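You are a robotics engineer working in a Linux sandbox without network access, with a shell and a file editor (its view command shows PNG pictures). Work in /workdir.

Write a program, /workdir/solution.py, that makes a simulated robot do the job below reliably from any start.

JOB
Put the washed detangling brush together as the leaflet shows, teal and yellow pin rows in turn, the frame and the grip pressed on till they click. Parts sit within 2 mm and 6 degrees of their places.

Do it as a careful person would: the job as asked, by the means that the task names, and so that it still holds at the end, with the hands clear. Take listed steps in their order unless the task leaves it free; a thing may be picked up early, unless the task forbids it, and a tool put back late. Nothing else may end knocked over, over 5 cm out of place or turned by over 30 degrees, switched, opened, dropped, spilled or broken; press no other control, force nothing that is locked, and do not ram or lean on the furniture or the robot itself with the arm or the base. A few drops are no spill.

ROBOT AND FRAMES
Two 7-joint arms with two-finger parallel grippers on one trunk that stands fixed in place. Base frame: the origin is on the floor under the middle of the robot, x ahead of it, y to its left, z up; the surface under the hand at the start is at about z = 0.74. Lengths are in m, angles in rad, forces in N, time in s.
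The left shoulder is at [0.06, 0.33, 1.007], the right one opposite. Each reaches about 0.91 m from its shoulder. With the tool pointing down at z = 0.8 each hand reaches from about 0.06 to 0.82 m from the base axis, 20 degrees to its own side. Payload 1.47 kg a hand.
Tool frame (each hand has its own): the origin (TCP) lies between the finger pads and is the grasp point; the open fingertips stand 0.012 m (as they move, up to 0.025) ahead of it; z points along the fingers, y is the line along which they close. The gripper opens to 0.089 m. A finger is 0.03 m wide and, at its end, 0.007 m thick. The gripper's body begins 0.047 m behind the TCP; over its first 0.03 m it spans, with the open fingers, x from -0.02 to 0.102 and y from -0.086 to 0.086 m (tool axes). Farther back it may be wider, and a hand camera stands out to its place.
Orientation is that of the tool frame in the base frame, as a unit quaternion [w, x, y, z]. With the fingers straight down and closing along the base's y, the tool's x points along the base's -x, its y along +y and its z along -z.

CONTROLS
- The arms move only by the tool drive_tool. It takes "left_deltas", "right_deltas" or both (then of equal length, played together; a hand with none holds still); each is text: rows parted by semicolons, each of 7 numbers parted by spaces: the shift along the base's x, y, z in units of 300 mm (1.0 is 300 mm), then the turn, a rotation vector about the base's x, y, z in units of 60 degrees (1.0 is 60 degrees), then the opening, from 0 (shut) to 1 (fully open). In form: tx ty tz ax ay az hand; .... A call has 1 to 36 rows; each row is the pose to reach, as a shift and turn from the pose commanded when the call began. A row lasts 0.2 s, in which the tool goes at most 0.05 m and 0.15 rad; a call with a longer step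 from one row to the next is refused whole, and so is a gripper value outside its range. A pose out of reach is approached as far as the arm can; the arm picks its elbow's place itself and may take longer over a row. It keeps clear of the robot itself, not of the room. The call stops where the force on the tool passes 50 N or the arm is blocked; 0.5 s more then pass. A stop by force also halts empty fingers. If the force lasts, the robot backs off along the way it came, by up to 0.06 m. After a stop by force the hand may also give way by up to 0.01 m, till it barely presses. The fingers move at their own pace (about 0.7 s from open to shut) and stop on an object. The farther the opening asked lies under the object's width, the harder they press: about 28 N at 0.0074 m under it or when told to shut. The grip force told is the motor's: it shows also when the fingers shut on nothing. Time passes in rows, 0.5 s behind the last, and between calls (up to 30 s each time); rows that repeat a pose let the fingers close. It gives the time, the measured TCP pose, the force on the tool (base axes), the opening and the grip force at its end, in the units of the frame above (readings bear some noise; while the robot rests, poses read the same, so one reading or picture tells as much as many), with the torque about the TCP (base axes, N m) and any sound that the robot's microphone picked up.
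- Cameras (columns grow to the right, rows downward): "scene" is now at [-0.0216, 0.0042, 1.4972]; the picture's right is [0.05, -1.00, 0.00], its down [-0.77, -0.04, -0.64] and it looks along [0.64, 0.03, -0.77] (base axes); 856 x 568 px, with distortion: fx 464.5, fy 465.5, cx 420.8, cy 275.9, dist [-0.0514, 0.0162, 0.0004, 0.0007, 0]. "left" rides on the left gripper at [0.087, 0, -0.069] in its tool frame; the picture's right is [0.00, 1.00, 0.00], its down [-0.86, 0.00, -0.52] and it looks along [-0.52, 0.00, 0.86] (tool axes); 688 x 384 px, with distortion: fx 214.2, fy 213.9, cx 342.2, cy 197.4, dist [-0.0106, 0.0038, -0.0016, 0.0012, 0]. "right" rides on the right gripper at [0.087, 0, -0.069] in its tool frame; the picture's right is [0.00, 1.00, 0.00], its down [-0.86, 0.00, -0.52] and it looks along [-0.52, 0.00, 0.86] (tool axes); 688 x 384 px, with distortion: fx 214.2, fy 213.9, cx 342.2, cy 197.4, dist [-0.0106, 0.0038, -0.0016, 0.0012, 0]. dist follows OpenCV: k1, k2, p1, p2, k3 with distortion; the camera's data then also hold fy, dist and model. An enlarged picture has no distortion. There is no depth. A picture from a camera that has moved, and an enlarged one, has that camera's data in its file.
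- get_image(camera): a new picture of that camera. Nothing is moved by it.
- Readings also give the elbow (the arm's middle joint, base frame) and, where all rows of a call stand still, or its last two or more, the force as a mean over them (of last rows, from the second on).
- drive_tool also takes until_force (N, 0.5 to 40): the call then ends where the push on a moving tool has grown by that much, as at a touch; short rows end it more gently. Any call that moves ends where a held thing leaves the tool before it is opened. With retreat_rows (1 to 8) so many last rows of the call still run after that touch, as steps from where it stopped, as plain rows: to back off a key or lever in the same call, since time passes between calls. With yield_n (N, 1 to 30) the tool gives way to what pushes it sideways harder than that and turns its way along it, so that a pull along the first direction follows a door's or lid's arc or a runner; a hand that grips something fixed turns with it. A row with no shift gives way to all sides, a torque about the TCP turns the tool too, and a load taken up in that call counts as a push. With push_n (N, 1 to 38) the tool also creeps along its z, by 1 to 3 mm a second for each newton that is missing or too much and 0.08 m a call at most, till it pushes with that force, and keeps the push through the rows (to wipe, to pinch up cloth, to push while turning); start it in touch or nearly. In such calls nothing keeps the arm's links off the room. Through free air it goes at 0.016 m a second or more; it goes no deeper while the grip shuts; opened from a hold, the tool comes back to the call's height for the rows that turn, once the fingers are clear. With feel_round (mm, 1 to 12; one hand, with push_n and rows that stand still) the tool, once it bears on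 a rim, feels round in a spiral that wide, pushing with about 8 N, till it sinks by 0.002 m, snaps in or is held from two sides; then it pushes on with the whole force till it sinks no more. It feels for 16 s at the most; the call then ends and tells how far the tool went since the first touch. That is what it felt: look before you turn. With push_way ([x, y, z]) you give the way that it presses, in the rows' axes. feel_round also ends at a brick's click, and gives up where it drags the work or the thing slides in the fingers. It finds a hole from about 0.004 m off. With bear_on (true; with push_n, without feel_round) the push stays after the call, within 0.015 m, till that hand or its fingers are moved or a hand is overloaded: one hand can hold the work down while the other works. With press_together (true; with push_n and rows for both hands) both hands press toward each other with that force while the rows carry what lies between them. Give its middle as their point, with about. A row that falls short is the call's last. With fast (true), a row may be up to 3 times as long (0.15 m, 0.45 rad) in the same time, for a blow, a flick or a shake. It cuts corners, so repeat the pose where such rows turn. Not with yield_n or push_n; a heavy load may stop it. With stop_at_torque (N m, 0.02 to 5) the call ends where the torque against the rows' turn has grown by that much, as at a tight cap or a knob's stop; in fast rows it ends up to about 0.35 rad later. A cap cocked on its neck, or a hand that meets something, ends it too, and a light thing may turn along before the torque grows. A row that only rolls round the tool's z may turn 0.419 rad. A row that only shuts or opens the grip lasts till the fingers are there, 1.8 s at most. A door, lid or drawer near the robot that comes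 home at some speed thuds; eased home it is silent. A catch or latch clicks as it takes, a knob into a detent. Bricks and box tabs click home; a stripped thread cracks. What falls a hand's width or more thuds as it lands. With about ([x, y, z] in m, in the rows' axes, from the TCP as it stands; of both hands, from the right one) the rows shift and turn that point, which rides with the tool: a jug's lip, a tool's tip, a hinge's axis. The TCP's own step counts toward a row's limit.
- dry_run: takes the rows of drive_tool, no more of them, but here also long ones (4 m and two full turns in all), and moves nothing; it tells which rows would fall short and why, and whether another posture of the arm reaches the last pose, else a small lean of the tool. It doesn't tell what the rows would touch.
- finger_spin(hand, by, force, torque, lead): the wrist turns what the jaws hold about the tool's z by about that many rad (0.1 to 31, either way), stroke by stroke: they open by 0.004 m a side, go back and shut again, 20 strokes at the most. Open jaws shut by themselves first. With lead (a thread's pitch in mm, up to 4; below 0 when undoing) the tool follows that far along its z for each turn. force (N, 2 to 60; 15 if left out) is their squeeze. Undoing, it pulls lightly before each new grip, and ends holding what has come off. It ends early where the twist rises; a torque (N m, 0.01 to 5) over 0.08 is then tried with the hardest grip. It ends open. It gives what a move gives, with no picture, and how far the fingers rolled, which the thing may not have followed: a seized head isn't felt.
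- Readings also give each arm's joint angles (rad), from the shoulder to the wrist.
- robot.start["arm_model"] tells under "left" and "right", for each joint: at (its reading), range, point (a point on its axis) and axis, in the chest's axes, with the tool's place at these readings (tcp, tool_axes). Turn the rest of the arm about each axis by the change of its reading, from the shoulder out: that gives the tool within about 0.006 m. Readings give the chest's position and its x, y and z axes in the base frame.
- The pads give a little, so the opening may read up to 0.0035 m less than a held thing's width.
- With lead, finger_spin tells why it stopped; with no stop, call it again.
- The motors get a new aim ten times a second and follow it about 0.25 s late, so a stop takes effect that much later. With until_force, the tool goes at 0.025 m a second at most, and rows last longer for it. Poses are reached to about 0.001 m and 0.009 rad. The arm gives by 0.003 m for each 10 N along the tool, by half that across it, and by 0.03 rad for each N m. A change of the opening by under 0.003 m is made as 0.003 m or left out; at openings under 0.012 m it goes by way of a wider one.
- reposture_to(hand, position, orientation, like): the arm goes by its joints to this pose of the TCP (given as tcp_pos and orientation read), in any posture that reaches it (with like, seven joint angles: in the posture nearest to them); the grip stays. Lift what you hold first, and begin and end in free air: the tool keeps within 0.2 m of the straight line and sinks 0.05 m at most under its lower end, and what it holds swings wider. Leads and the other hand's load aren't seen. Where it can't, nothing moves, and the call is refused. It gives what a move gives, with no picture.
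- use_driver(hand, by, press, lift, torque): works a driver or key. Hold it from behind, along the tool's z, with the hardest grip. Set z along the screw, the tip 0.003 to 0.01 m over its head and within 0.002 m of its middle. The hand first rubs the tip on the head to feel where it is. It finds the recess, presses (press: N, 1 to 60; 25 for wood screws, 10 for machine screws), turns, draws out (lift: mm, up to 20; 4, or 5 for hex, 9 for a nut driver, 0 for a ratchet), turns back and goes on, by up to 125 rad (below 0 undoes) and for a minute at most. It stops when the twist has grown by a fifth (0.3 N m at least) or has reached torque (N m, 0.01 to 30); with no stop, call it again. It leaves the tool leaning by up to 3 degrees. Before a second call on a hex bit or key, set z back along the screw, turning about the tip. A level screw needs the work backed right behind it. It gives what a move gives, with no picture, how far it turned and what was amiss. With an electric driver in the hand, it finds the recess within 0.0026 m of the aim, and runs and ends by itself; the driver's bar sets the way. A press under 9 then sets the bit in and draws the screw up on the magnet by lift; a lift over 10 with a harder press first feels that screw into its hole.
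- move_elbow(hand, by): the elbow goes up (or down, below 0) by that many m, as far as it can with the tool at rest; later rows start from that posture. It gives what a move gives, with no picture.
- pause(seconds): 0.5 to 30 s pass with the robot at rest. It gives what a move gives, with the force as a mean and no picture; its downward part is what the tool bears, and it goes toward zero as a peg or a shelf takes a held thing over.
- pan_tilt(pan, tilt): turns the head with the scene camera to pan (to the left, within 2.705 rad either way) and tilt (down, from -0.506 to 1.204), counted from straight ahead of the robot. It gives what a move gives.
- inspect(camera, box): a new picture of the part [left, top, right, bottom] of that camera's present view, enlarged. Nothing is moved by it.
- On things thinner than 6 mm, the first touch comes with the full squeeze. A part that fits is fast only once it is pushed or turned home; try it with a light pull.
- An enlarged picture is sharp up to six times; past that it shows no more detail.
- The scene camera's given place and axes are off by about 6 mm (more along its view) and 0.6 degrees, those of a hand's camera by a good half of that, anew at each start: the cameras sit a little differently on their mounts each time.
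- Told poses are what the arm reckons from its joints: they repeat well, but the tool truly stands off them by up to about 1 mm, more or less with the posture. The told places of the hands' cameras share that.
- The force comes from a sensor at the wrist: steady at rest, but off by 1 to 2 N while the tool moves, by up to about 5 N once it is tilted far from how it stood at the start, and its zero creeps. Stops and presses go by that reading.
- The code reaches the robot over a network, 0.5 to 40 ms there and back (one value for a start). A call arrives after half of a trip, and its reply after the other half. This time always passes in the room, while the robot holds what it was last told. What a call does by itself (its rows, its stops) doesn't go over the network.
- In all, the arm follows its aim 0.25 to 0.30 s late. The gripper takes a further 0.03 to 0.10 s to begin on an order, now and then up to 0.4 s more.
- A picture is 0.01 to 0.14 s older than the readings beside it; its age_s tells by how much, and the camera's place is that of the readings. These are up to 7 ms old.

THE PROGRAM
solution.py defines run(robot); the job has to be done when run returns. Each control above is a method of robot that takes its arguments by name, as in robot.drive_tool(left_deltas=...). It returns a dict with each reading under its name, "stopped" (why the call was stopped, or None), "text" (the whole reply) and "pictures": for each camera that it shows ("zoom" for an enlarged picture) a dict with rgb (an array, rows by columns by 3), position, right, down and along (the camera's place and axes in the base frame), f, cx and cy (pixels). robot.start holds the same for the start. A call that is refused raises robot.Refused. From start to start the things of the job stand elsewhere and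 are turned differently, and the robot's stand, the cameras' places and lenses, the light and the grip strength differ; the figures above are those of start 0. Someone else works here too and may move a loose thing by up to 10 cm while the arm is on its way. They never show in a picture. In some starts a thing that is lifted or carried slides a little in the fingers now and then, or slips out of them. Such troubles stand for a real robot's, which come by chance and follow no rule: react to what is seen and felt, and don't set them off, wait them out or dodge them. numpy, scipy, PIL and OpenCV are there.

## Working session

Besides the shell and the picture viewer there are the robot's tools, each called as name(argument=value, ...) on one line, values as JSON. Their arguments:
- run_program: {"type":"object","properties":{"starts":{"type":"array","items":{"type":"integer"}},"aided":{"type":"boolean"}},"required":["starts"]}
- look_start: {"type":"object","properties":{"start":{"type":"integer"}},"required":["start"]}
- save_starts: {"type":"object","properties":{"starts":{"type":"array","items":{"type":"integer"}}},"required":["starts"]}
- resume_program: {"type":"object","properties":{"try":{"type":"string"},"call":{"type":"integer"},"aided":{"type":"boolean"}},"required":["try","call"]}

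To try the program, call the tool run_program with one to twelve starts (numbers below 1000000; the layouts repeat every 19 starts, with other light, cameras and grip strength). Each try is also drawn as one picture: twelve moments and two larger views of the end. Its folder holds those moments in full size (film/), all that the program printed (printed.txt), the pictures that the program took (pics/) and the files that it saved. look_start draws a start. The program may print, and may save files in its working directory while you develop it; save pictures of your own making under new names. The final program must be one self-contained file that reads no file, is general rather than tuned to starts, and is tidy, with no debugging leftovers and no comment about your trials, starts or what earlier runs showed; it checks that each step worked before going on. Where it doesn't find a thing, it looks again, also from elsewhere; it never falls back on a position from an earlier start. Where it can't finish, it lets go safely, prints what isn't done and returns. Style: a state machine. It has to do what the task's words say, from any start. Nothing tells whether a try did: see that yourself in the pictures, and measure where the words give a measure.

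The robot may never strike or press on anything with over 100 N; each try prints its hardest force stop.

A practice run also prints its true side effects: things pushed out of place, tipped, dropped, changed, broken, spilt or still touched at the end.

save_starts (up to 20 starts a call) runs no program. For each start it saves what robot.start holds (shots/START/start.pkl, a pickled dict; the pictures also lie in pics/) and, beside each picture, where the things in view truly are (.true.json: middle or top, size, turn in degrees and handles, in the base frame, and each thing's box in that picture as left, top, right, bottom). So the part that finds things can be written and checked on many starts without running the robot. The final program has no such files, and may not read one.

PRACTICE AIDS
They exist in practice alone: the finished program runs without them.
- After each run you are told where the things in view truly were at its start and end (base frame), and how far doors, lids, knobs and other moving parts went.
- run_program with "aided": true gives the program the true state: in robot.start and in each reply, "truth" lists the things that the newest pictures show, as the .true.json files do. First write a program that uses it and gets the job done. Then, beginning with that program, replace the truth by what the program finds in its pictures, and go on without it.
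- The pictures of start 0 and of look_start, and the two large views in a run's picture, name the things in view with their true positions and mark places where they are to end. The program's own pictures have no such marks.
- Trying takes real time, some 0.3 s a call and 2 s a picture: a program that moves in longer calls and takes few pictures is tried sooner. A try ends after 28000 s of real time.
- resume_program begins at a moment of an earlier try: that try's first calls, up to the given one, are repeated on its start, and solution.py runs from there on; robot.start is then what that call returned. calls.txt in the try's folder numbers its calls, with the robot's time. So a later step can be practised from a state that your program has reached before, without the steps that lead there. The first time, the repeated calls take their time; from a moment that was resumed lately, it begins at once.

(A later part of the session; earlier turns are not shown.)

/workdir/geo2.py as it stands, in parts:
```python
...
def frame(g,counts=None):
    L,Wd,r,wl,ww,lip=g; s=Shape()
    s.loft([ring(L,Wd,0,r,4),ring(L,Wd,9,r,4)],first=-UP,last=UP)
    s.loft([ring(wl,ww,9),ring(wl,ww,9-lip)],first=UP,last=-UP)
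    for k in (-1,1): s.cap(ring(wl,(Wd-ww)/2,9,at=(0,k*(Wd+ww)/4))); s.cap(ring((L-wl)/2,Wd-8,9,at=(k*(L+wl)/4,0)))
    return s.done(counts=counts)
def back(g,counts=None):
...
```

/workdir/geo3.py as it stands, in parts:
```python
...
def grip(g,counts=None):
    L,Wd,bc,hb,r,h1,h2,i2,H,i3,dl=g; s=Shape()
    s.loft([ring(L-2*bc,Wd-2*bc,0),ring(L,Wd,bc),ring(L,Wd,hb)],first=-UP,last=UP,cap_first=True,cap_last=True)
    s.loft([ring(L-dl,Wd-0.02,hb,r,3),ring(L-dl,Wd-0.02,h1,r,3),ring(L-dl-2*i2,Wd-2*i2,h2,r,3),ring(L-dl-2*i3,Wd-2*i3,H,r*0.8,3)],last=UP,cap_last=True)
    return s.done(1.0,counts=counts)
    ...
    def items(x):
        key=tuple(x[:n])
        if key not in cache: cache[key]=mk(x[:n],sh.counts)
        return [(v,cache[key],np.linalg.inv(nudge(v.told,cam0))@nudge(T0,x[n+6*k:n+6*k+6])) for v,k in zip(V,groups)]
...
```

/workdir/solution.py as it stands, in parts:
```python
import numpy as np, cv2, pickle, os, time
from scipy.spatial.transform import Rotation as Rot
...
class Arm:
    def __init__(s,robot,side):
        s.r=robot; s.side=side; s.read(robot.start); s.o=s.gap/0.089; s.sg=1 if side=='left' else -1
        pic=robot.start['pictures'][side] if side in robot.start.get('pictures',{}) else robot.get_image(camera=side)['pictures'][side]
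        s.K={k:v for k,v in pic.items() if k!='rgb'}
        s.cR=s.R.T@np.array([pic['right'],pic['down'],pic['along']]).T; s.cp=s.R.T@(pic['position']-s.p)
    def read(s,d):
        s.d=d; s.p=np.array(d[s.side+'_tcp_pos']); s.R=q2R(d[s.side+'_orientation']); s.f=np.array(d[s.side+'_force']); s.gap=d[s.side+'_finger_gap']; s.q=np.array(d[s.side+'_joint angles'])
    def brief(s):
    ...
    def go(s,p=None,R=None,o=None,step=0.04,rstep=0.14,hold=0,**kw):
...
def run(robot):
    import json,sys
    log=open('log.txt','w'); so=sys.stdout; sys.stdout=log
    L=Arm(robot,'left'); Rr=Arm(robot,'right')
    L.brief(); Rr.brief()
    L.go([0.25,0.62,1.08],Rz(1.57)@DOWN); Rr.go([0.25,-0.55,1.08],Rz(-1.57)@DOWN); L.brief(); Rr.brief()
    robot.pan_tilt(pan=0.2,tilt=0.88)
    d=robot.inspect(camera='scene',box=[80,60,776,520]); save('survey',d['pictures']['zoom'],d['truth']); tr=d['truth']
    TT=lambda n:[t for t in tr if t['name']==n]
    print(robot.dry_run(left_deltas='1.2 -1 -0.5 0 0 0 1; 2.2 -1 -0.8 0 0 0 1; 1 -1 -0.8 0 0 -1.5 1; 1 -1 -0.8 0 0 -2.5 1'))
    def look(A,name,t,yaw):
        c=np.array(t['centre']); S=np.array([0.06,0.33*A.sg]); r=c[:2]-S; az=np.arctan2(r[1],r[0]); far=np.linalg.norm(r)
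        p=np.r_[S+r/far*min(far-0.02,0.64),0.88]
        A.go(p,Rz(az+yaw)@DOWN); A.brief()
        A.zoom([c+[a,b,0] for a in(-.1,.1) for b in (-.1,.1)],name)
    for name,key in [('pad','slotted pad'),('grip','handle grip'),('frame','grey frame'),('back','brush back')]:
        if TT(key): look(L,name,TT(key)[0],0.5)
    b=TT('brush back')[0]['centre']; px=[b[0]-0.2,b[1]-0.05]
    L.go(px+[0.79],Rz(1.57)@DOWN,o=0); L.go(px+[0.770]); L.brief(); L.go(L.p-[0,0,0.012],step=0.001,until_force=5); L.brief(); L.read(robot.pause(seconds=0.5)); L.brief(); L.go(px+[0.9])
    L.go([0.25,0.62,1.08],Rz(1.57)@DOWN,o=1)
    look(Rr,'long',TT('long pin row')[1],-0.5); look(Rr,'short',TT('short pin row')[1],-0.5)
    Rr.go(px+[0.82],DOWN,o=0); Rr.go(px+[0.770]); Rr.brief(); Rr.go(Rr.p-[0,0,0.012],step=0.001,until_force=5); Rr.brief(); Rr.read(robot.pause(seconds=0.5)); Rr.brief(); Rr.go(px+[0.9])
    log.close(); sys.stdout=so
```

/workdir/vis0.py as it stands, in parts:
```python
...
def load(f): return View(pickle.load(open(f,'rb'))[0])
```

View /workdir/pics/a.png

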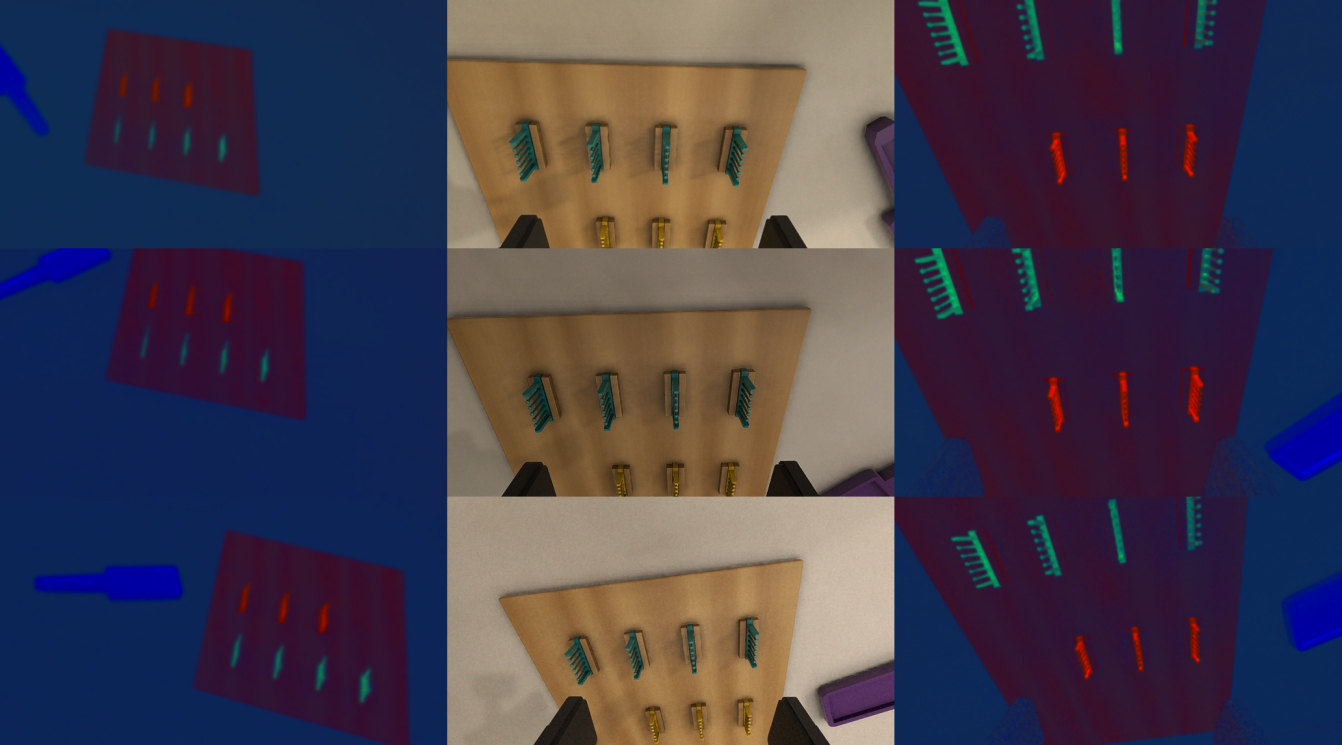

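```bash
cd /workdir
cat > src/a_shapes.py <<'E'
"""Puts the detangling brush together as its leaflet shows.

The back is carried to a free place that both arms reach; then follow the pad,
the teal rows, the yellow rows, the frame and the grip. Each part is measured by
fitting an edge model to hand-camera pictures: where it lies, in the fingers
above its place, and once more when it has been let go.
"""
import cv2
import numpy as np

MM = 0.001
DEG = np.pi / 180
TABLE = 0.74
BOARD = TABLE + 8 * MM
UP = np.array([0.0, 0.0, 1.0])
inverse = np.linalg.inv
length = np.linalg.norm


# ---------------------------------------------------------------- poses (4 x 4)

def unit(v):
    return v / np.maximum(length(v, axis=-1, keepdims=True), 1e-12)


def shift(x=0.0, y=0.0, z=0.0):
    pose = np.eye(4)
    pose[:3, 3] = x, y, z
    return pose


def turn(x=0.0, y=0.0, z=0.0):
    """The pose that turns by the given rotation vector."""
    pose = np.eye(4)
    pose[:3, :3] = cv2.Rodrigues(np.array([x, y, z], float))[0]
    return pose


def motion(six):
    return shift(*six[:3]) @ turn(*six[3:])


def six_of(pose):
    """Shift and rotation vector of a pose."""
    return np.r_[pose[:3, 3], Rotation.from_matrix(pose[:3, :3]).as_rotvec()]


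def apply(pose, points):
    return np.asarray(points) @ pose[:3, :3].T + pose[:3, 3]


def wrap(angle):
    return (angle + np.pi) % (2 * np.pi) - np.pi


def heading(pose):
    return np.arctan2(pose[1, 0], pose[0, 0])


def lean(pose):
    """The angle between a pose's z and the z of the frame it is given in."""
    return np.arccos(np.clip(pose[2, 2], -1, 1))


def levelled(pose):
    return shift(*pose[:3, 3]) @ turn(z=heading(pose))


HALF_TURN = turn(z=np.pi)
DOWN = turn(y=np.pi)


# ---------------------------------------------------------------- shapes

def ring(size_x, size_y, z, radius=0.0, at=(0, 0), facets=4):
    """A (rounded) rectangle at height z, anticlockwise, in mm."""
    arc = np.arange(facets + 1) / facets if radius else [0]
    points = [(sx * (size_x / 2 - radius) + radius * np.cos(np.pi / 2 * (k + a)),
               sy * (size_y / 2 - radius) + radius * np.sin(np.pi / 2 * (k + a)), z)
              for k, (sx, sy) in enumerate([(1, 1), (-1, 1), (-1, -1), (1, -1)]) for a in arc]
    return np.array(points) + [*at, 0]


def disc(diameter, z, x):
    a = np.arange(6) * np.pi / 3
    return np.c_[x + diameter / 2 * np.cos(a), diameter / 2 * np.sin(a), np.full(6, z)]


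class Shape:
    """Points on a part's edges, triangles that hide things, and convex lumps for its outline."""

    def __init__(self):
        self.edges, self.triangles, self.lumps = [], [], []

    def wall(self, rings, before=None, after=None, smooth=False):
        """The wall through the rings; before and after are the normals of the faces at its ends."""
        rings = [r * MM for r in rings]
        normals = []
        for a, b in zip(rings, rings[1:]):
            a2, b2 = np.roll(a, -1, 0), np.roll(b, -1, 0)
            n = unit(np.cross(a2 - b, b2 - a))
            normals.append(n)
            self.triangles += [*np.stack([a, a2, b2], 1), *np.stack([a, b2, b], 1)]
            self.edges += [(*edge, smooth) for edge in zip(a, b, np.roll(n, 1, 0), n)]
        ends = [None if n is None else np.tile(n, (len(rings[0]), 1)) for n in (before, after)]
        for r, n1, n2 in zip(rings, [ends[0]] + normals, normals + [ends[1]]):
            if n1 is not None and n2 is not None:
                self.edges += [(*edge, False) for edge in zip(r, np.roll(r, -1, 0), n1, n2)]

    def face(self, outline):
        self.triangles += [outline[[0, i, i + 1]] * MM for i in range(1, len(outline) - 1)]

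    def lump(self, rings, before=-UP, after=UP, hollow=False, smooth=False):
        self.wall(rings, before, after, smooth)
        self.lumps.append(np.vstack(rings) * MM)
        if not hollow:
            self.face(rings[0][::-1])
            self.face(rings[-1])

    def finish(self, spacing):
        self.triangles = np.array(self.triangles)
        a, b, n1, n2, smooth = map(np.array, zip(*self.edges))
        counts = np.floor(length(b - a, axis=1) / (spacing * MM) + 0.2).astype(int)
        i = np.repeat(np.arange(len(a)), counts)
        along = np.concatenate([(np.arange(c) + 0.5) / c for c in counts if c])
        self.points = a[i] + (b - a)[i] * along[:, None]
        self.directions, self.normals = unit(b - a)[i], (n1[i], n2[i])
        self.sharp = ((n1 * n2).sum(1) < 0.85)[i] & ~smooth[i]
        self.vertices = np.vstack(self.lumps)
        self.middle = (self.vertices.min(0) + self.vertices.max(0)) / 2
        self.size = np.ptp(self.vertices, axis=0)
        return self


SLOT_PITCH = 13
RECESS_X = 113.4


def back_shape():
    s = Shape()
    s.lump([ring(112, 60, 0, 8), ring(112, 60, 15, 8)], hollow=True)
    s.wall([ring(101.4, 51.4, 15), ring(99, 49, 13.8), ring(99, 49, 8)], UP, UP)
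    handle = np.array([(56, -16, 0), (155, -11.5, 0), (163.4, -7, 0), (163.4, 7, 0), (155, 11.5, 0), (56, 16, 0)])
    s.lump([handle, handle + 14.9 * UP], hollow=True)
    at = (RECESS_X, 0)
    s.wall([ring(72.4, 16.4, 14.9, at=at), ring(70, 14, 13.7, at=at), ring(70, 14, 7, at=at)], UP)
    for k in (-1, 1):
        s.face(ring(102, 4.3, 15, at=(0, k * 27.85)))
        s.face(ring(5.3, 50, 15, at=(k * 53.35, 0)))
        s.face(ring(100, 3.3, 14.9, at=(106, k * 9.85)))
    s.face(ring(21, 29, 14.9, at=(66.5, 0)))
    s.face(ring(10, 17, 14.9, at=(154.6, 0)))
    return s.finish(2.0)


def pad_shape():
    s = Shape()
    s.lump([ring(95.4, 45.4, 0), ring(98, 48, 1.3), ring(98, 48, 11)], hollow=True)
    for k in range(-3, 4):
        at = (k * SLOT_PITCH, 0)
        s.wall([ring(7.6, 44.7, 11, at=at), ring(5.6, 42.7, 10, at=at), ring(5.6, 42.7, 3, at=at)], UP)
    for k in range(8):
        s.face(ring(5.4, 48, 11, at=((k - 3.5) * SLOT_PITCH, 0)))
    for k in (-1, 1):
        s.face(ring(98, 1.65, 11, at=(0, k * 23.17)))
    return s.finish(2.0)


def row_shape(height):
    s = Shape()
    s.lump([ring(42, 5, 0), ring(42, 5, 8)])
    for at in ((-15.8, 0), (15.8, 0)):
        s.lump([ring(2.6, 4.5, 8, at=at), ring(2.6, 4.5, height - 1.7, at=at), ring(2.2, 2.5, height, at=at)], None)
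    for x in 5.2 * np.arange(-2, 3):
        s.lump([disc(3.0, 8, x), disc(2.15, height - 3.2, x)], None, None, smooth=True)
        s.lump([disc(2.8, height - 3.1, x), disc(2.8, height - 0.7, x)], None, smooth=True)
    return s.finish(1.0)


def frame_shape():
    s = Shape()
    s.lump([ring(112, 60, 0, 8), ring(112, 60, 9, 8)], hollow=True)
    s.wall([ring(92.4, 37.7, 9), ring(92.4, 37.7, 5)], UP, -UP)
    for k in (-1, 1):
        s.face(ring(98, 11.1, 9, at=(0, k * 24.4)))
        s.face(ring(9.8, 48, 9, at=(k * 51.1, 0)))
    return s.finish(2.0)


def grip_shape():
    s = Shape()
    s.lump([ring(69, 10.8, 0), ring(69, 13.5, 1.35), ring(69, 13.5, 8)], after=None)
    s.lump([ring(69, 13.5, 8, 3.6, facets=2), ring(69, 13.5, 13, 3.6, facets=2),
            ring(63.1, 7.6, 16, 2.8, facets=2)], before=None)
    return s.finish(1.0)


def tip_reach(gap):
    """How far the fingertips stand ahead of the TCP at an opening."""
    return np.sqrt(0.055 ** 2 - (gap / 2 - 0.009) ** 2) - 0.030


def fingers_shape(gap):
    """Both fingers with their links, in the tool frame."""
    s = Shape()
    tip, inner = tip_reach(gap) / MM, gap / 2 / MM
    for k in (-1, 1):
        s.lump([ring(33, 15, tip - 40, at=(0, k * (inner + 7.5))), ring(33, 8, tip + 0.5, at=(0, k * (inner + 4)))])
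        s.lump([ring(40, 50, -47, at=(0, k * (inner / 2 + 30))), ring(40, 22, tip - 32, at=(0, k * (inner + 13)))])
    return s.finish(10.0)


UPRIGHT, ON_SIDE, ON_HEAD = np.eye(4), turn(x=np.pi / 2), turn(x=np.pi)


class Kind:
    """A kind of part. Its frame lies in the middle of its underside, with x along its length."""

    def __init__(self, name, shape, colour, hand, width, bite, attitudes=(UPRIGHT,), grasp_x=0.0):
        self.name, self.shape, self.colour, self.hand = name, shape, colour, hand
        self.width, self.bite, self.grasp_x = width * MM, bite * MM, grasp_x * MM
        self.attitudes = attitudes
        self.height = shape.size[2]

    def middle(self, pose):
        return apply(pose, self.shape.middle)

    def corners(self, pose, margin=0.0):
        signs = np.array([(x, y, z) for x in (-1, 1) for y in (-1, 1) for z in (-1, 1)])
        return apply(pose, self.shape.middle + signs * (self.shape.size / 2 + margin))

    def resting(self, attitude, yaw, xy, support):
        """The pose of this part lying on a level support, with its middle at xy."""
        pose = turn(z=yaw) @ attitude @ shift(*-self.shape.middle)
        return shift(*xy, support - self.corners(pose)[:, 2].min()) @ pose

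    def turned_over(self, pose):
        return pose @ shift(*self.shape.middle) @ ON_HEAD @ shift(*-self.shape.middle)


BACK = Kind("brush back", back_shape(), "purple", "left", 60, 11, grasp_x=28)
PAD = Kind("slotted pad", pad_shape(), None, "left", 48, 6.5)
TEAL_ROW = Kind("teal pin row", row_shape(31), "teal", "right", 4.5, 11, (UPRIGHT, ON_SIDE))
YELLOW_ROW = Kind("yellow pin row", row_shape(24), "yellow", "right", 4.5, 7, (UPRIGHT, ON_SIDE))
FRAME = Kind("frame", frame_shape(), None, "left", 60, 7)
GRIP = Kind("handle grip", grip_shape(), "teal", "left", 13.5, 8, (UPRIGHT, ON_SIDE, ON_HEAD))
ROWS = (TEAL_ROW, YELLOW_ROW)
E
sed -i 's/^import numpy as np$/import numpy as np\nfrom scipy.optimize import least_squares\nfrom scipy.spatial.transform import Rotation/' src/a_shapes.py
cat > src/b_vision.py <<'E'


# ---------------------------------------------------------------- pictures

def disc_kernel(radius):
    size = 2 * max(1, int(round(radius))) + 1
    return cv2.getStructuringElement(cv2.MORPH_ELLIPSE, (size, size))


def camera_pose(picture):
    u, _, v = np.linalg.svd(np.array([picture["right"], picture["down"], picture["along"]]).T)
    pose = shift(*picture["position"])
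    pose[:3, :3] = u @ v
    return pose


def box_around(picture, pose, points):
    """The part of a camera's view that holds the points."""
    local = apply(inverse(pose), points)
    u = local[:, :2] / np.maximum(local[:, 2:], 0.02) * picture["f"] + [picture["cx"], picture["cy"]]
    size = np.array(picture["rgb"].shape[1::-1])
    low = np.clip(u.min(0) - 2, 0, size - 40)
    high = np.clip(u.max(0) + 2, low + 40, size)
    return [int(v) for v in (*low, *high)]


def is_neutral(tones):
    return (np.abs(tones[..., 1] - 0.11) < 0.2) & (np.abs(tones[..., 2] + 0.1) < 0.2)


class View:
    """An enlarged picture. Things in it are pairs of a shape and its pose in the base frame."""

    def __init__(self, picture, correction=np.eye(4), fingers=()):
        self.told = camera_pose(picture)
        self.pose = self.told @ correction
        self.to_camera = inverse(self.pose)
        self.f, self.centre = picture["f"], np.array([picture["cx"], picture["cy"]])
        self.fingers = list(fingers)
        self.image = cv2.GaussianBlur(picture["rgb"].astype(np.float32), (0, 0), 0.8)
        self.size = np.array(self.image.shape[1::-1])
        red, green, blue = np.log(self.image + 4).transpose(2, 0, 1)
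        self.tones = np.stack([green, red - green, blue - green], -1)
        lit = self.image.max(2) > 22
        self.masks = {"purple": lit & (blue - green > 0.2) & (red - green > 0.15),
                      "teal": lit & (red - green < -0.3) & (blue - green > -0.5),
                      "yellow": lit & (blue - green < -1.05)}
        self.gates = {name: cv2.dilate(mask.astype(np.float32), disc_kernel(2)) for name, mask in self.masks.items()}

    def project(self, local):
        return local[..., :2] / np.maximum(local[..., 2:], 0.01) * self.f + self.centre

    def pixels(self, points):
        return self.project(apply(self.to_camera, points))

    def point(self, pixel, z):
        ray = self.pose[:3, :3] @ np.r_[(pixel - self.centre) / self.f, 1]
        return self.pose[:3, 3] + ray * (z - self.pose[2, 3]) / min(ray[2], -0.05)

    def scale(self, point):
        """Pixels to the metre at a point."""
        return self.f / max(apply(self.to_camera, point)[2], 0.03)

    def paint(self, things, origin=(0, 0), size=None):
        """The outlines of things, as a mask of the picture or of a window in it."""
        canvas = np.zeros(tuple((self.size if size is None else size)[::-1]), np.uint8)
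        for shape, pose in things:
            local = self.to_camera @ pose
            for lump in shape.lumps:
                u = np.clip(self.project(apply(local, lump)) - origin, -9000, 9000)
                cv2.fillConvexPoly(canvas, cv2.convexHull((u * 16).astype(np.int32)), 1, shift=4)
        return canvas.view(bool)

    def hidden(self, local, things):
        """Which of the points (camera frame) lie behind one of the things."""
        result = np.zeros(len(local), bool)
        nearer = local * (1 - 0.4 * MM / length(local, axis=1))[:, None]
        for shape, pose in things:
            a, b, c = apply(self.to_camera @ pose, shape.triangles).transpose(1, 0, 2)
            normal = np.cross(b - a, c - a)
            offset = (normal * a).sum(1)
            a, b, c, normal, offset = (v[offset < 0] for v in (a, b, c, normal, offset))
            behind = nearer @ normal.T < offset
            for p, q in ((a, b), (b, c), (c, a)):
                behind &= nearer @ np.cross(p, q).T <= 0
            result |= behind.any(1)
        return result

    def edge_points(self, shape, pose, others):
        """The numbers of those edge points of a shape that the picture should show."""
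        to_camera = self.to_camera @ pose
        local = apply(to_camera, shape.points)
        first, second = (((n @ to_camera[:3, :3].T) * unit(local)).sum(1) < -0.02 for n in shape.normals)
        u = self.project(local)
        inside = (u > 4).all(1) & (u < self.size - 5).all(1)
        shown = np.flatnonzero(inside & ((first != second) | (first & second & shape.sharp)))
        return shown[~self.hidden(local[shown], [(shape, pose), *others, *self.fingers])]

    def steps_across(self, u, normals, span, colour):
        """Places and strengths of the changes in colour along short lines through the pixels u."""
        across, along = np.arange(-span - 2.0, span + 3), np.arange(-2.0, 3)
        line = u[:, None] + across[None, :, None] * normals[:, None]
        grid = line[:, :, None] + along[:, None] * (normals @ [[0, 1], [-1, 0]])[:, None, None]
        grid = grid.reshape(len(u), -1, 2).astype(np.float32)
        colours = cv2.remap(self.image, grid, None, cv2.INTER_LINEAR, borderMode=cv2.BORDER_REPLICATE)
        colours = colours.reshape(len(u), len(across), len(along), 3).mean(2)
        slope = length(colours[:, 2:] - colours[:, :-2], axis=2)
        before, here, after = slope[:, :-2], slope[:, 1:-1], slope[:, 2:]
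        peak = (here > before) & (here >= after)
        places = across[2:-2] + peak * 0.5 * (before - after) / np.minimum(before - 2 * here + after, -1e-6)
        noise = 3 * np.percentile(slope, 25) + 0.5
        strength = peak * np.maximum(here - noise, 0)
        strength = strength / (strength + noise)
        if colour:
            strength *= cv2.remap(self.gates[colour], line[:, 2:-2].astype(np.float32), None, cv2.INTER_LINEAR)
        return places, strength


class Sighting:
    """A part fitted to a view. support: the share of its edges found; cover: of its outline in its colour."""

    def __init__(self, kind, pose, support=0.0, cover=0.0):
        self.kind, self.pose, self.support, self.cover = kind, pose, support, cover

    @property
    def score(self):
        return self.support * self.cover

    @property
    def good(self):
        return self.support > (0.4 if self.kind.colour else 0.5) and self.cover > 0.75


def fit(view, kind, guess, spread, others=(), blur=2.0):
    """Fits a part's edges to a view.

    spread: how far it may be from the guess, along (mm) and about (degrees) its own axes;
    blur: how far (mm) its edges are looked for at first; others: things that may hide it.
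    """
    shape = kind.shape
    spread = np.array(spread) * np.repeat([MM, DEG], 3)
    to_middle = shift(*shape.middle)
    offset, pose, support = np.zeros(6), guess, 0.0
    for width in [w for w in (4, 3, 2, 1.4, 1.0, 0.7, 0.5, 0.35, 0.25, 0.18) if w <= blur]:
        shown = view.edge_points(shape, pose, others)
        if len(shown) < 25:
            return Sighting(kind, guess)
        to_camera = view.to_camera @ pose
        local = apply(to_camera, shape.points[shown])
        u = view.project(local)
        ahead = view.project(local + 1e-4 * shape.directions[shown] @ to_camera[:3, :3].T)
        normals = unit(ahead - u) @ [[0, 1], [-1, 0]]
        sigma = max(0.7, width * MM * view.scale(kind.middle(pose)))
        places, strength = view.steps_across(u, normals, int(3 * sigma) + 4, kind.colour)
        pull = np.c_[normals * view.f, -(normals * (u - view.centre)).sum(1)] / local[:, 2:] @ to_camera[:3, :3]
        jacobian = np.c_[pull, np.cross(shape.points[shown] - shape.middle, pull)] * spread
        step = np.zeros(6)
        for _ in range(10):
            weights = strength * np.exp(-0.5 * ((places - (jacobian @ step)[:, None]) / sigma) ** 2)
            total = weights.sum(1)
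            aims = (weights * places).sum(1) / np.maximum(total, 1e-9)
            trust = 0.2 * total / (total + 0.15) / sigma ** 2
            step = np.linalg.solve(jacobian.T @ (jacobian * trust[:, None]) + np.eye(6),
                                   jacobian.T @ (trust * aims) - offset / spread)
        offset = offset + step * spread
        pose = guess @ to_middle @ motion(offset) @ inverse(to_middle)
        support = np.minimum(total / 0.3, 1).mean()
    return Sighting(kind, pose, support, colour_cover(view, kind, pose, others))


def colour_cover(view, kind, pose, others):
    """The share of a coloured part's unhidden outline that has its colour."""
    if not kind.colour:
        return 1.0
    rows, columns = np.nonzero(view.paint([(kind.shape, pose)]))
    rows, columns = rows[::1 + len(rows) // 500], columns[::1 + len(rows) // 500]
    if not len(rows):
        return 0.0
    top = apply(view.to_camera @ pose, kind.shape.middle + UP * (kind.height / 2 - 6 * MM * (kind is BACK)))
    normal = (view.to_camera @ pose)[:3, 2]
    rays = np.c_[(np.c_[columns, rows] - view.centre) / view.f, np.ones(len(rows))]
    local = rays * np.clip((top @ normal) / (rays @ normal - 1e-9), top[2] - 0.06, top[2] + 0.06)[:, None]
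    free = ~view.hidden(local, [*others, *view.fingers])
    if kind is BACK:
        free &= ~view.paint(others)[rows, columns]
    return view.gates[kind.colour][rows, columns][free].mean() if free.any() else 0.0


def best_fit(view, kind, guesses, spread, others=(), blur=2.0):
    return max((fit(view, kind, guess, spread, others, blur) for guess in guesses), key=lambda s: s.score)


# ---------------------------------------------------------------- finding parts

def blobs(view, mask, join):
    """The separate patches of a mask, as arrays of pixels."""
    joined = cv2.dilate(mask.astype(np.uint8), disc_kernel(join))
    count, labels = cv2.connectedComponents(joined)
    patches = [np.argwhere(mask & (labels == i))[:, ::-1] for i in range(1, count)]
    return [patch for patch in patches if len(patch) > 5]


def outline_guesses(view, kind, known, carried=()):
    """For each patch of a part's colour: the poses whose outlines match it best, one for each attitude.

    known: things whose place in the picture is left out; carried: things on the part, in its frame.
    """
    scale = view.scale(view.point(view.size / 2, BOARD))
    blocked = cv2.dilate(view.paint([*known, *view.fingers]).view(np.uint8), disc_kernel(scale * MM)).view(bool)
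    support = TABLE if kind is BACK else BOARD
    found = []
    for patch in blobs(view, view.masks[kind.colour] & ~blocked, scale * (4 if kind is BACK else 1.2) * MM):
        place = view.point(patch.mean(0), support + kind.height / 2)
        extent = length(kind.shape.size) * view.scale(place)
        if not 0.3 * extent < length(np.ptp(patch, axis=0)) < 1.6 * extent:
            continue
        low = np.maximum(patch.mean(0) - 0.8 * extent, 0).astype(int)
        high = np.minimum(patch.mean(0) + 0.8 * extent, view.size).astype(int)
        target = np.zeros(blocked.shape, bool)
        target[patch[:, 1], patch[:, 0]] = True
        window = np.s_[low[1]:high[1], low[0]:high[0]]
        target, free = target[window], ~blocked[window]

        def match(attitude, yaw):
            pose, overlap = kind.resting(attitude, yaw, place[:2], support), 0.0
            for last in (False, True):
                drawn = view.paint([(kind.shape, pose)], low, high - low) & free
                if carried:
                    drawn &= ~view.paint([(shape, pose @ on) for shape, on in carried], low, high - low)
                m = cv2.moments(drawn.view(np.uint8), True)
                if not m["m00"]:
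                    break
                overlap = np.count_nonzero(drawn & target) / np.count_nonzero(drawn | target)
                middle = low + np.array([m["m10"], m["m01"]]) / m["m00"]
                pose = shift(*(place - view.point(middle, place[2]))) @ pose
            return overlap, yaw, pose

        options = []
        for attitude in kind.attitudes:
            whole = 360 if kind is BACK or attitude is ON_SIDE else 180
            yaw = max((match(attitude, y * DEG) for y in range(0, whole, 10)), key=lambda m: m[0])[1]
            overlap, _, pose = max((match(attitude, yaw + y * DEG) for y in range(-6, 7, 2)), key=lambda m: m[0])
            options.append((overlap, pose))
        top = max(overlap for overlap, _ in options)
        if top > 0.4:
            found.append((top, [pose for overlap, pose in options if overlap > 0.8 * top]))
    return sorted(found, key=lambda f: -f[0])


class Plan:
    """A view redrawn as seen from straight above; rows run along x, columns along y."""

    def __init__(self, view, low, high, z, cell):
        self.low, self.cell = np.array(low), cell
        x, y = np.meshgrid(*(np.arange(a, b, cell) for a, b in zip(low, high)), indexing="ij")
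        self.places = np.stack([x, y], -1)
        self.grid = view.pixels(np.stack([x, y, np.full_like(x, z)], -1)).astype(np.float32)
        self.tones = cv2.remap(view.tones, self.grid, None, cv2.INTER_LINEAR, borderMode=cv2.BORDER_REPLICATE)
        self.seen = self.of(~view.paint(view.fingers))

    def of(self, mask):
        return cv2.remap(mask.view(np.uint8), self.grid, None, cv2.INTER_NEAREST).view(bool)

    def cells(self, places):
        index = np.round((np.asarray(places)[..., :2] - self.low) / self.cell).astype(int)
        index = np.clip(index, 0, np.array(self.seen.shape) - 1)
        return index[..., 0], index[..., 1]

    def matches(self, features, template, count=3):
        """The best places (score, xy, yaw) of a template, a function of the part's own x and y in mm."""
        reach = int(0.07 / self.cell)
        x, y = np.mgrid[-reach:reach + 1, -reach:reach + 1] * self.cell / MM
        best, yaws = np.full(self.seen.shape, -1.0), np.zeros(self.seen.shape)
        for yaw in np.arange(0, 180, 4) * DEG:
            kernel = template(x * np.cos(yaw) + y * np.sin(yaw), y * np.cos(yaw) - x * np.sin(yaw)).astype(np.float32)
            kernel = np.where(kernel > 0, kernel / kernel[kernel > 0].sum(), kernel / -kernel[kernel < 0].sum())
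            for feature in features:
                score = cv2.filter2D((feature * self.seen).astype(np.float32), -1, kernel)
                yaws[score > best] = yaw
                best = np.maximum(best, score)
        found = []
        for _ in range(count):
            i = np.unravel_index(best.argmax(), best.shape)
            found.append((best[i], self.places[i], yaws[i]))
            best[length(self.places - self.places[i], axis=-1) < 0.008] = -1
        return found


def pad_template(x, y):
    slot = (np.abs(x - SLOT_PITCH * np.round(x / SLOT_PITCH)) < 3.1) & (np.abs(x) < 45) & (np.abs(y) < 21.5)
    return ((np.abs(x) < 49) & (np.abs(y) < 24)) - 2.0 * slot


def frame_template(x, y):
    outside, inside = np.maximum(np.abs(x) - 56, np.abs(y) - 30), np.maximum(np.abs(x) - 46, np.abs(y) - 19)
    return 2.0 * ((outside < 0) & (inside > 0)) - ((outside < 8) & (inside > -8))


def pattern_guesses(view, kind, low, high, cell):
    """Poses of the pad, by its stripes, or of the frame, a grey ring on wood or on the lighter table."""
    support = BOARD if kind is PAD else BOARD + 7 * MM
    plan = Plan(view, low, high, support + kind.height, cell)
    light = plan.tones[..., 0]
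    neutral = is_neutral(plan.tones)
    if kind is PAD:
        stripes = np.clip((light - cv2.GaussianBlur(light, (0, 0), 5 * MM / cell)) / 0.3, -0.5, 0.5)
        found = plan.matches([stripes], pad_template)
    else:
        darker = cv2.morphologyEx(light, cv2.MORPH_CLOSE, disc_kernel(14 * MM / cell)) - light > 0.18
        found = plan.matches([neutral, neutral & darker], frame_template)
    return [(score, [kind.resting(UPRIGHT, yaw, xy, support)]) for score, xy, yaw in found if score > 0.25]


LOOSE = (8, 8, 8, 8, 8, 8)


def variants(view, kind, pose):
    """Other poses that a view may take for this one: turned over, at another level, or resting on an edge."""
    poses = [pose, kind.turned_over(pose)] if kind is GRIP else [pose]
    middle = kind.middle(pose)
    if kind is not BACK:
        lower = shift(*(view.point(view.pixels(middle), middle[2] - 8 * MM) - middle))
        poses += [lower @ p for p in poses]
    if not kind.colour:
        for tilt in ((9, 0), (-9, 0), (0, 8), (0, -8)):
            poses.append(pose @ shift(z=kind.height) @ turn(*np.multiply(tilt, DEG)) @ shift(z=-kind.height))
    return poses


def detect(view, kind, near, known=(), carried=()):
    """All parts of a kind that a hand's view shows."""
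    if kind.colour:
        guesses = outline_guesses(view, kind, known, carried)
    else:
        guesses = pattern_guesses(view, kind, near[:2] - 0.2, near[:2] + 0.2, 1.25 * MM)
    sightings = []
    for _, poses in guesses:
        others = [*known, *[(shape, poses[0] @ on) for shape, on in carried]]
        sightings.append(best_fit(view, kind, [v for p in poses for v in variants(view, kind, p)], LOOSE, others))
    sightings = sorted((s for s in sightings if s.good), key=lambda s: -s.score)
    return sightings if kind in ROWS else sightings[:1]


class Survey:
    """What the head camera shows of the table: where parts may lie, free places, and tall things at the back."""

    LOW, HIGH, CELL = (0.15, -0.6), (1.0, 0.85), 2 * MM

    def __init__(self, view):
        self.view = view
        self.plan = plan = Plan(view, self.LOW, self.HIGH, TABLE, self.CELL)
        light = plan.tones[..., 0]
        marks = cv2.morphologyEx(light, cv2.MORPH_BLACKHAT, disc_kernel(4)) > 0.13
        neutral = is_neutral(plan.tones) & plan.seen
        bare = neutral & ~marks & (light > np.median(light[neutral]) - 0.8)
        bare = cv2.morphologyEx(bare.astype(np.uint8), cv2.MORPH_CLOSE, disc_kernel(1) * np.eye(3, dtype=np.uint8))
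        self.clearance = cv2.distanceTransform(np.pad(bare, 1), cv2.DIST_L2, 5)[1:-1, 1:-1] * self.CELL
        coloured = cv2.morphologyEx((~neutral).astype(np.uint8), cv2.MORPH_OPEN, disc_kernel(3))
        coloured = cv2.dilate(cv2.morphologyEx(coloured, cv2.MORPH_CLOSE, disc_kernel(14)), disc_kernel(8))
        printed = (marks & ~coloured.view(bool)).astype(np.uint8)
        lines = cv2.morphologyEx(cv2.dilate(printed, np.ones((3, 5), np.uint8)), cv2.MORPH_OPEN, np.ones((1, 45), np.uint8))
        far = np.where(lines.view(bool) & (plan.places[..., 0] > 0.6), plan.places[..., 0], 2.0).min(0)
        self.far = cv2.erode(far[None], np.ones((1, 41), np.uint8))[0]

    def overreach(self, points):
        """How far any of the points reaches into the leaflet or the wall, which stand at the back."""
        limit = self.far[self.plan.cells(points)[1]] + 0.25 * np.maximum(points[:, 2] - TABLE, 0) - 0.015
        return max(0.0, (points[:, 0] - limit).max())

    def spots(self, kind):
        """Places where a part of this kind may lie, the likeliest first."""
        view = self.view
        if not kind.colour:
            spots = [poses[0][:3, 3] for _, poses in pattern_guesses(view, kind, self.LOW, self.HIGH, self.CELL)]
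        else:
            tones = view.tones
            mask = {"purple": view.masks["purple"], "yellow": tones[..., 2] < -0.85,
                    "teal": (tones[..., 1] < -0.12) & (tones[..., 2] > -0.5)}[kind.colour]
            rated = []
            for patch in blobs(view, mask & (view.image.max(2) > 22), 2):
                place = view.point(patch.mean(0), BOARD + kind.height / 2)
                outline = np.array([view.point(u, place[2])[:2] for u in cv2.convexHull(patch.astype(np.int32))[:, 0]])
                extent = max(cv2.minAreaRect(outline.astype(np.float32))[1]) / length(kind.shape.size)
                if 0.3 < extent < 1.6:
                    rated.append((abs(np.log(extent)), place))
            spots = [place for _, place in sorted(rated, key=lambda r: r[0])]
        return [p for p in spots if (p[:2] > self.LOW).all() and (p[:2] < self.HIGH).all() and not self.overreach(p[None])]

    def free_place(self, wish, offsets, room, avoid=()):
        """The place nearest the wish with bare table round each offset, clear of the points to avoid."""
        places = self.plan.places[::4, ::4].reshape(-1, 2)
        clear = np.min([self.clearance[self.plan.cells(places + offset)] for offset in offsets], axis=0)
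        for point in avoid:
            clear = np.minimum(clear, length(places - point[:2], axis=1) - 0.04)
        return places[np.argmin(length(places - wish, axis=1) + 20 * np.maximum(room - clear, 0))]
E
cat > devlib.py <<'E'
import pickle,time,glob,json
exec(open('/workdir/src/a_shapes.py').read()+open('/workdir/src/b_vision.py').read())
np.set_printoptions(precision=2,suppress=True,linewidth=200)
NAMES={'brush back':BACK,'slotted pad':PAD,'long pin row':TEAL_ROW,'short pin row':YELLOW_ROW,'grey frame':FRAME,'handle grip':GRIP}
def overlay(view,sights,others=(),sc=1,gain=1.4):
    im=cv2.resize(np.clip(view.image[...,::-1]*gain,0,255).astype(np.uint8),None,fx=sc,fy=sc,interpolation=cv2.INTER_CUBIC)
    cs,_=cv2.findContours(view.paint(view.fingers).astype(np.uint8),cv2.RETR_LIST,cv2.CHAIN_APPROX_SIMPLE)
    cv2.drawContours(im,[(c*sc).astype(np.int32) for c in cs],-1,(255,100,0),1)
    for s in sights:
        P=s.kind.shape.points[view.edge_points(s.kind.shape,s.pose,others)]
        for u in view.pixels(apply(s.pose,P)): cv2.circle(im,tuple(int(a) for a in ((u+0.5)*sc-0.5)*16),8,(0,0,255),-1,cv2.LINE_AA,4)
    return im
def tool_of(d,side):
    q=d[side+'_orientation']; T=shift(*d[side+'_tcp_pos']); T[:3,:3]=Rotation.from_quat([*q[1:],q[0]]).as_matrix(); return T
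def desc(s): return '%s mid %s yaw %.1f lean %.1f sup %.2f cov %.2f'%(s.kind.name,s.kind.middle(s.pose)*1e3,heading(s.pose)/DEG,lean(s.pose)/DEG,s.support,s.cover)
E
cat > t1.py <<'E'
from devlib import *
ims=[];maps=[]
for s in [7,8,10,12,15,17]:
    D=f'runs/004_start{s}/'; pic,tr=pickle.load(open(D+'survey.pkl','rb')); t0=time.time(); S=Survey(View(pic))
    out=[]
    for n,k in NAMES.items():
        T=np.array([t['centre'] for t in tr if t['name']==n])
        out.append([int(length(T[:,:2]-p[:2],axis=1).min()*1e3) for p in S.spots(k)])
    print(s,out,'%.1fs'%(time.time()-t0),S.free_place((0.40,0.0),[(0,-0.04),(0,0.05),(0,0.15)],0.07))
    m=np.dstack([np.clip(S.clearance*2500,0,255).astype(np.uint8)]*3); m[S.plan.places[...,0]>S.far[None]]=(0,0,200); maps.append(m[::-2,::-2])
    for f,n in [('back','brush back'),('pad','slotted pad'),('frame','grey frame'),('grip','handle grip'),('long','long pin row'),('short','short pin row')]:
        pic,_=pickle.load(open(D+f+'.pkl','rb')); told=camera_pose(pic)
        mount=shift(0.087,0,-0.069); mount[:3,:3]=np.array([[0,1,0],[-.8556,0,-.5177],[-.5177,0,.8556]]).T
        v=View(pic,fingers=[(fingers_shape(0.089),told@inverse(mount))]); tt=[t for t in tr if t['name']==n]; T=np.array([t['centre'] for t in tt]); t0=time.time()
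        r=detect(v,NAMES[n],T[0]+0.02)
        print('   %-5s %.1fs'%(f,time.time()-t0),'|'.join('%s y%.0f l%.0f s%.2f c%.2f'%(((q.kind.middle(q.pose)-T[length(T-q.kind.middle(q.pose),axis=1).argmin()])*1e3).round().astype(int),wrap(2*(heading(q.pose)-tt[0]['yaw']*DEG+(q.kind in ROWS)*np.pi/2))/2/DEG if q.kind is not GRIP else wrap(heading(q.pose)-tt[0]['yaw']*DEG)/DEG,lean(q.pose)/DEG,q.support,q.cover) for q in r))
        if s==12: ims.append(overlay(v,r))
cv2.imwrite('pics/a.png',np.vstack([np.hstack(maps[i:i+3]) for i in (0,3)]))
E
python3 t1.py
```

```text
7 [[18], [], [448, 10, 512, 9, 9, 9, 369], [9, 11, 10], [10, 5, 18], [12, 271, 653, 600, 547, 495]] 2.7s [0.39 0.  ]
   back  0.1s [-2  0  5] y0 l0 s0.64 c0.97
   pad   1.4s [-14  -7   6] y-0 l6 s0.66 c1.00
   frame 1.0s [-2 -2  6] y0 l0 s0.81 c1.00
   grip  0.4s [-2 -2  5] y0 l91 s0.74 c0.98
   long  0.4s [ 0 -5 -6] y-1 l2 s0.41 c0.92
   short 0.3s [-2 -5 -5] y-1 l2 s0.44 c0.98
8 [[15], [9, 21, 5], [479, 4, 4, 559, 3, 3, 384, 554, 400], [3, 4, 929, 3], [9, 10, 13], [12, 360, 732, 677, 622, 568, 558, 461]] 2.6s [0.37 0.  ]
   back  0.1s [ 7 -2 -1] y-0 l8 s0.62 c0.97
   pad   1.4s [2 0 7] y1 l0 s0.81 c1.00
   frame 1.1s [3 1 7] y0 l0 s0.84 c1.00
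   grip  0.5s [7 3 0] y3 l104 s0.76 c1.00
   long  0.6s [ 3 -1 -2] y-0 l1 s0.53 c0.98|[ 7 -5 -6] y2 l6 s0.46 c0.98|[1 0 0] y-0 l1 s0.42 c0.89
   short 0.4s [0 1 1] y2 l2 s0.58 c0.97|[1 1 0] y-0 l3 s0.55 c0.98
10 [[23], [12, 22, 14], [6, 8, 4, 4, 546], [9, 8, 9], [13, 5, 13], [17, 706, 651, 540, 596]] 2.7s [0.4 0. ]
   back  0.1s [-2  1  2] y-1 l0 s0.51 c0.94
   pad   1.6s [-2  0  4] y-0 l1 s0.80 c1.00
   frame 1.0s [-1  0  1] y1 l4 s0.87 c1.00
   grip  0.5s [  9   5 -12] y2 l72 s0.63 c1.00
   long  0.4s [-1  0  0] y0 l2 s0.47 c0.92|[ 2 -3 -3] y2 l4 s0.42 c0.96
   short 0.4s [ 3  4 -9] y-2 l10 s0.61 c0.99|[-1  1  0] y-0 l1 s0.55 c0.98|[-2  1  0] y-0 l1 s0.45 c0.94
12 [[20], [50, 36, 23], [15, 591, 16, 19, 366, 380, 25], [17, 17, 16, 769, 866, 729, 807], [12, 20, 8], [13, 779, 725, 673, 577, 476, 623]] 2.7s [0.4 0. ]
   back  0.1s [ 19  -3 -25] y-0 l18 s0.55 c1.00
   pad   1.7s [ 2 -1 -5] y-1 l8 s0.83 c1.00
   frame 1.0s [ 1 -1 -3] y0 l0 s0.86 c1.00
   grip  0.4s [ 2 -1 -4] y179 l92 s0.95 c0.99
   long  0.5s [ 2  1 -4] y-1 l6 s0.61 c0.99|[-3 -1  3] y0 l1 s0.58 c0.98|[-3  1  2] y-0 l3 s0.40 c0.88
   short 0.3s [-4  1  3] y0 l1 s0.71 c1.00|[-3  1  3] y0 l4 s0.60 c0.98|[ 6 -2 -5] y-4 l8 s0.52 c0.97
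15 [[23], [25, 13, 1], [459, 590, 7, 371], [6, 6, 7, 690, 819, 865], [11, 3, 19], [8, 352, 772]] 2.5s [0.4 0. ]
   back  0.1s [-3 -1 -1] y-0 l1 s0.58 c0.92
   pad   1.6s [-2 -1 -1] y1 l0 s0.79 c1.00
   frame 1.1s [  4  10 -15] y1 l14 s0.80 c1.00
   grip  0.4s [  9   8 -14] y-2 l164 s0.73 c1.00
   long  0.6s [-3 -2  4] y0 l1 s0.47 c0.94|[ 0 -5  0] y2 l5 s0.43 c0.94
   short 0.4s [ 1  2 -3] y-1 l10 s0.58 c0.99|[-3  0  5] y-0 l1 s0.50 c0.99|[ 2 -2  0] y1 l14 s0.45 c0.91
17 [[22], [5, 7, 18], [6, 5, 7, 7, 529], [10, 9, 8], [8], [7, 651, 705, 541, 596]] 2.7s [ 0.4  -0.01]
   back  0.1s [  1   4 -10] y0 l4 s0.74 c0.99
   pad   1.7s [-10   1   7] y-0 l1 s0.75 c1.00
   frame 1.0s [-9 -1  7] y0 l1 s0.81 c1.00
   grip  0.8s [-7 -1  3] y3 l105 s0.76 c1.00
   long  0.5s [-7  2  0] y-1 l1 s0.42 c0.94|[-7  2  3] y0 l2 s0.41 c0.87
   short 0.4s [-6  2 -1] y-0 l2 s0.54 c0.92|[-6  0 -1] y-0 l2 s0.49 c0.96|[-7  2  1] y-3 l1 s0.44 c0.97
```

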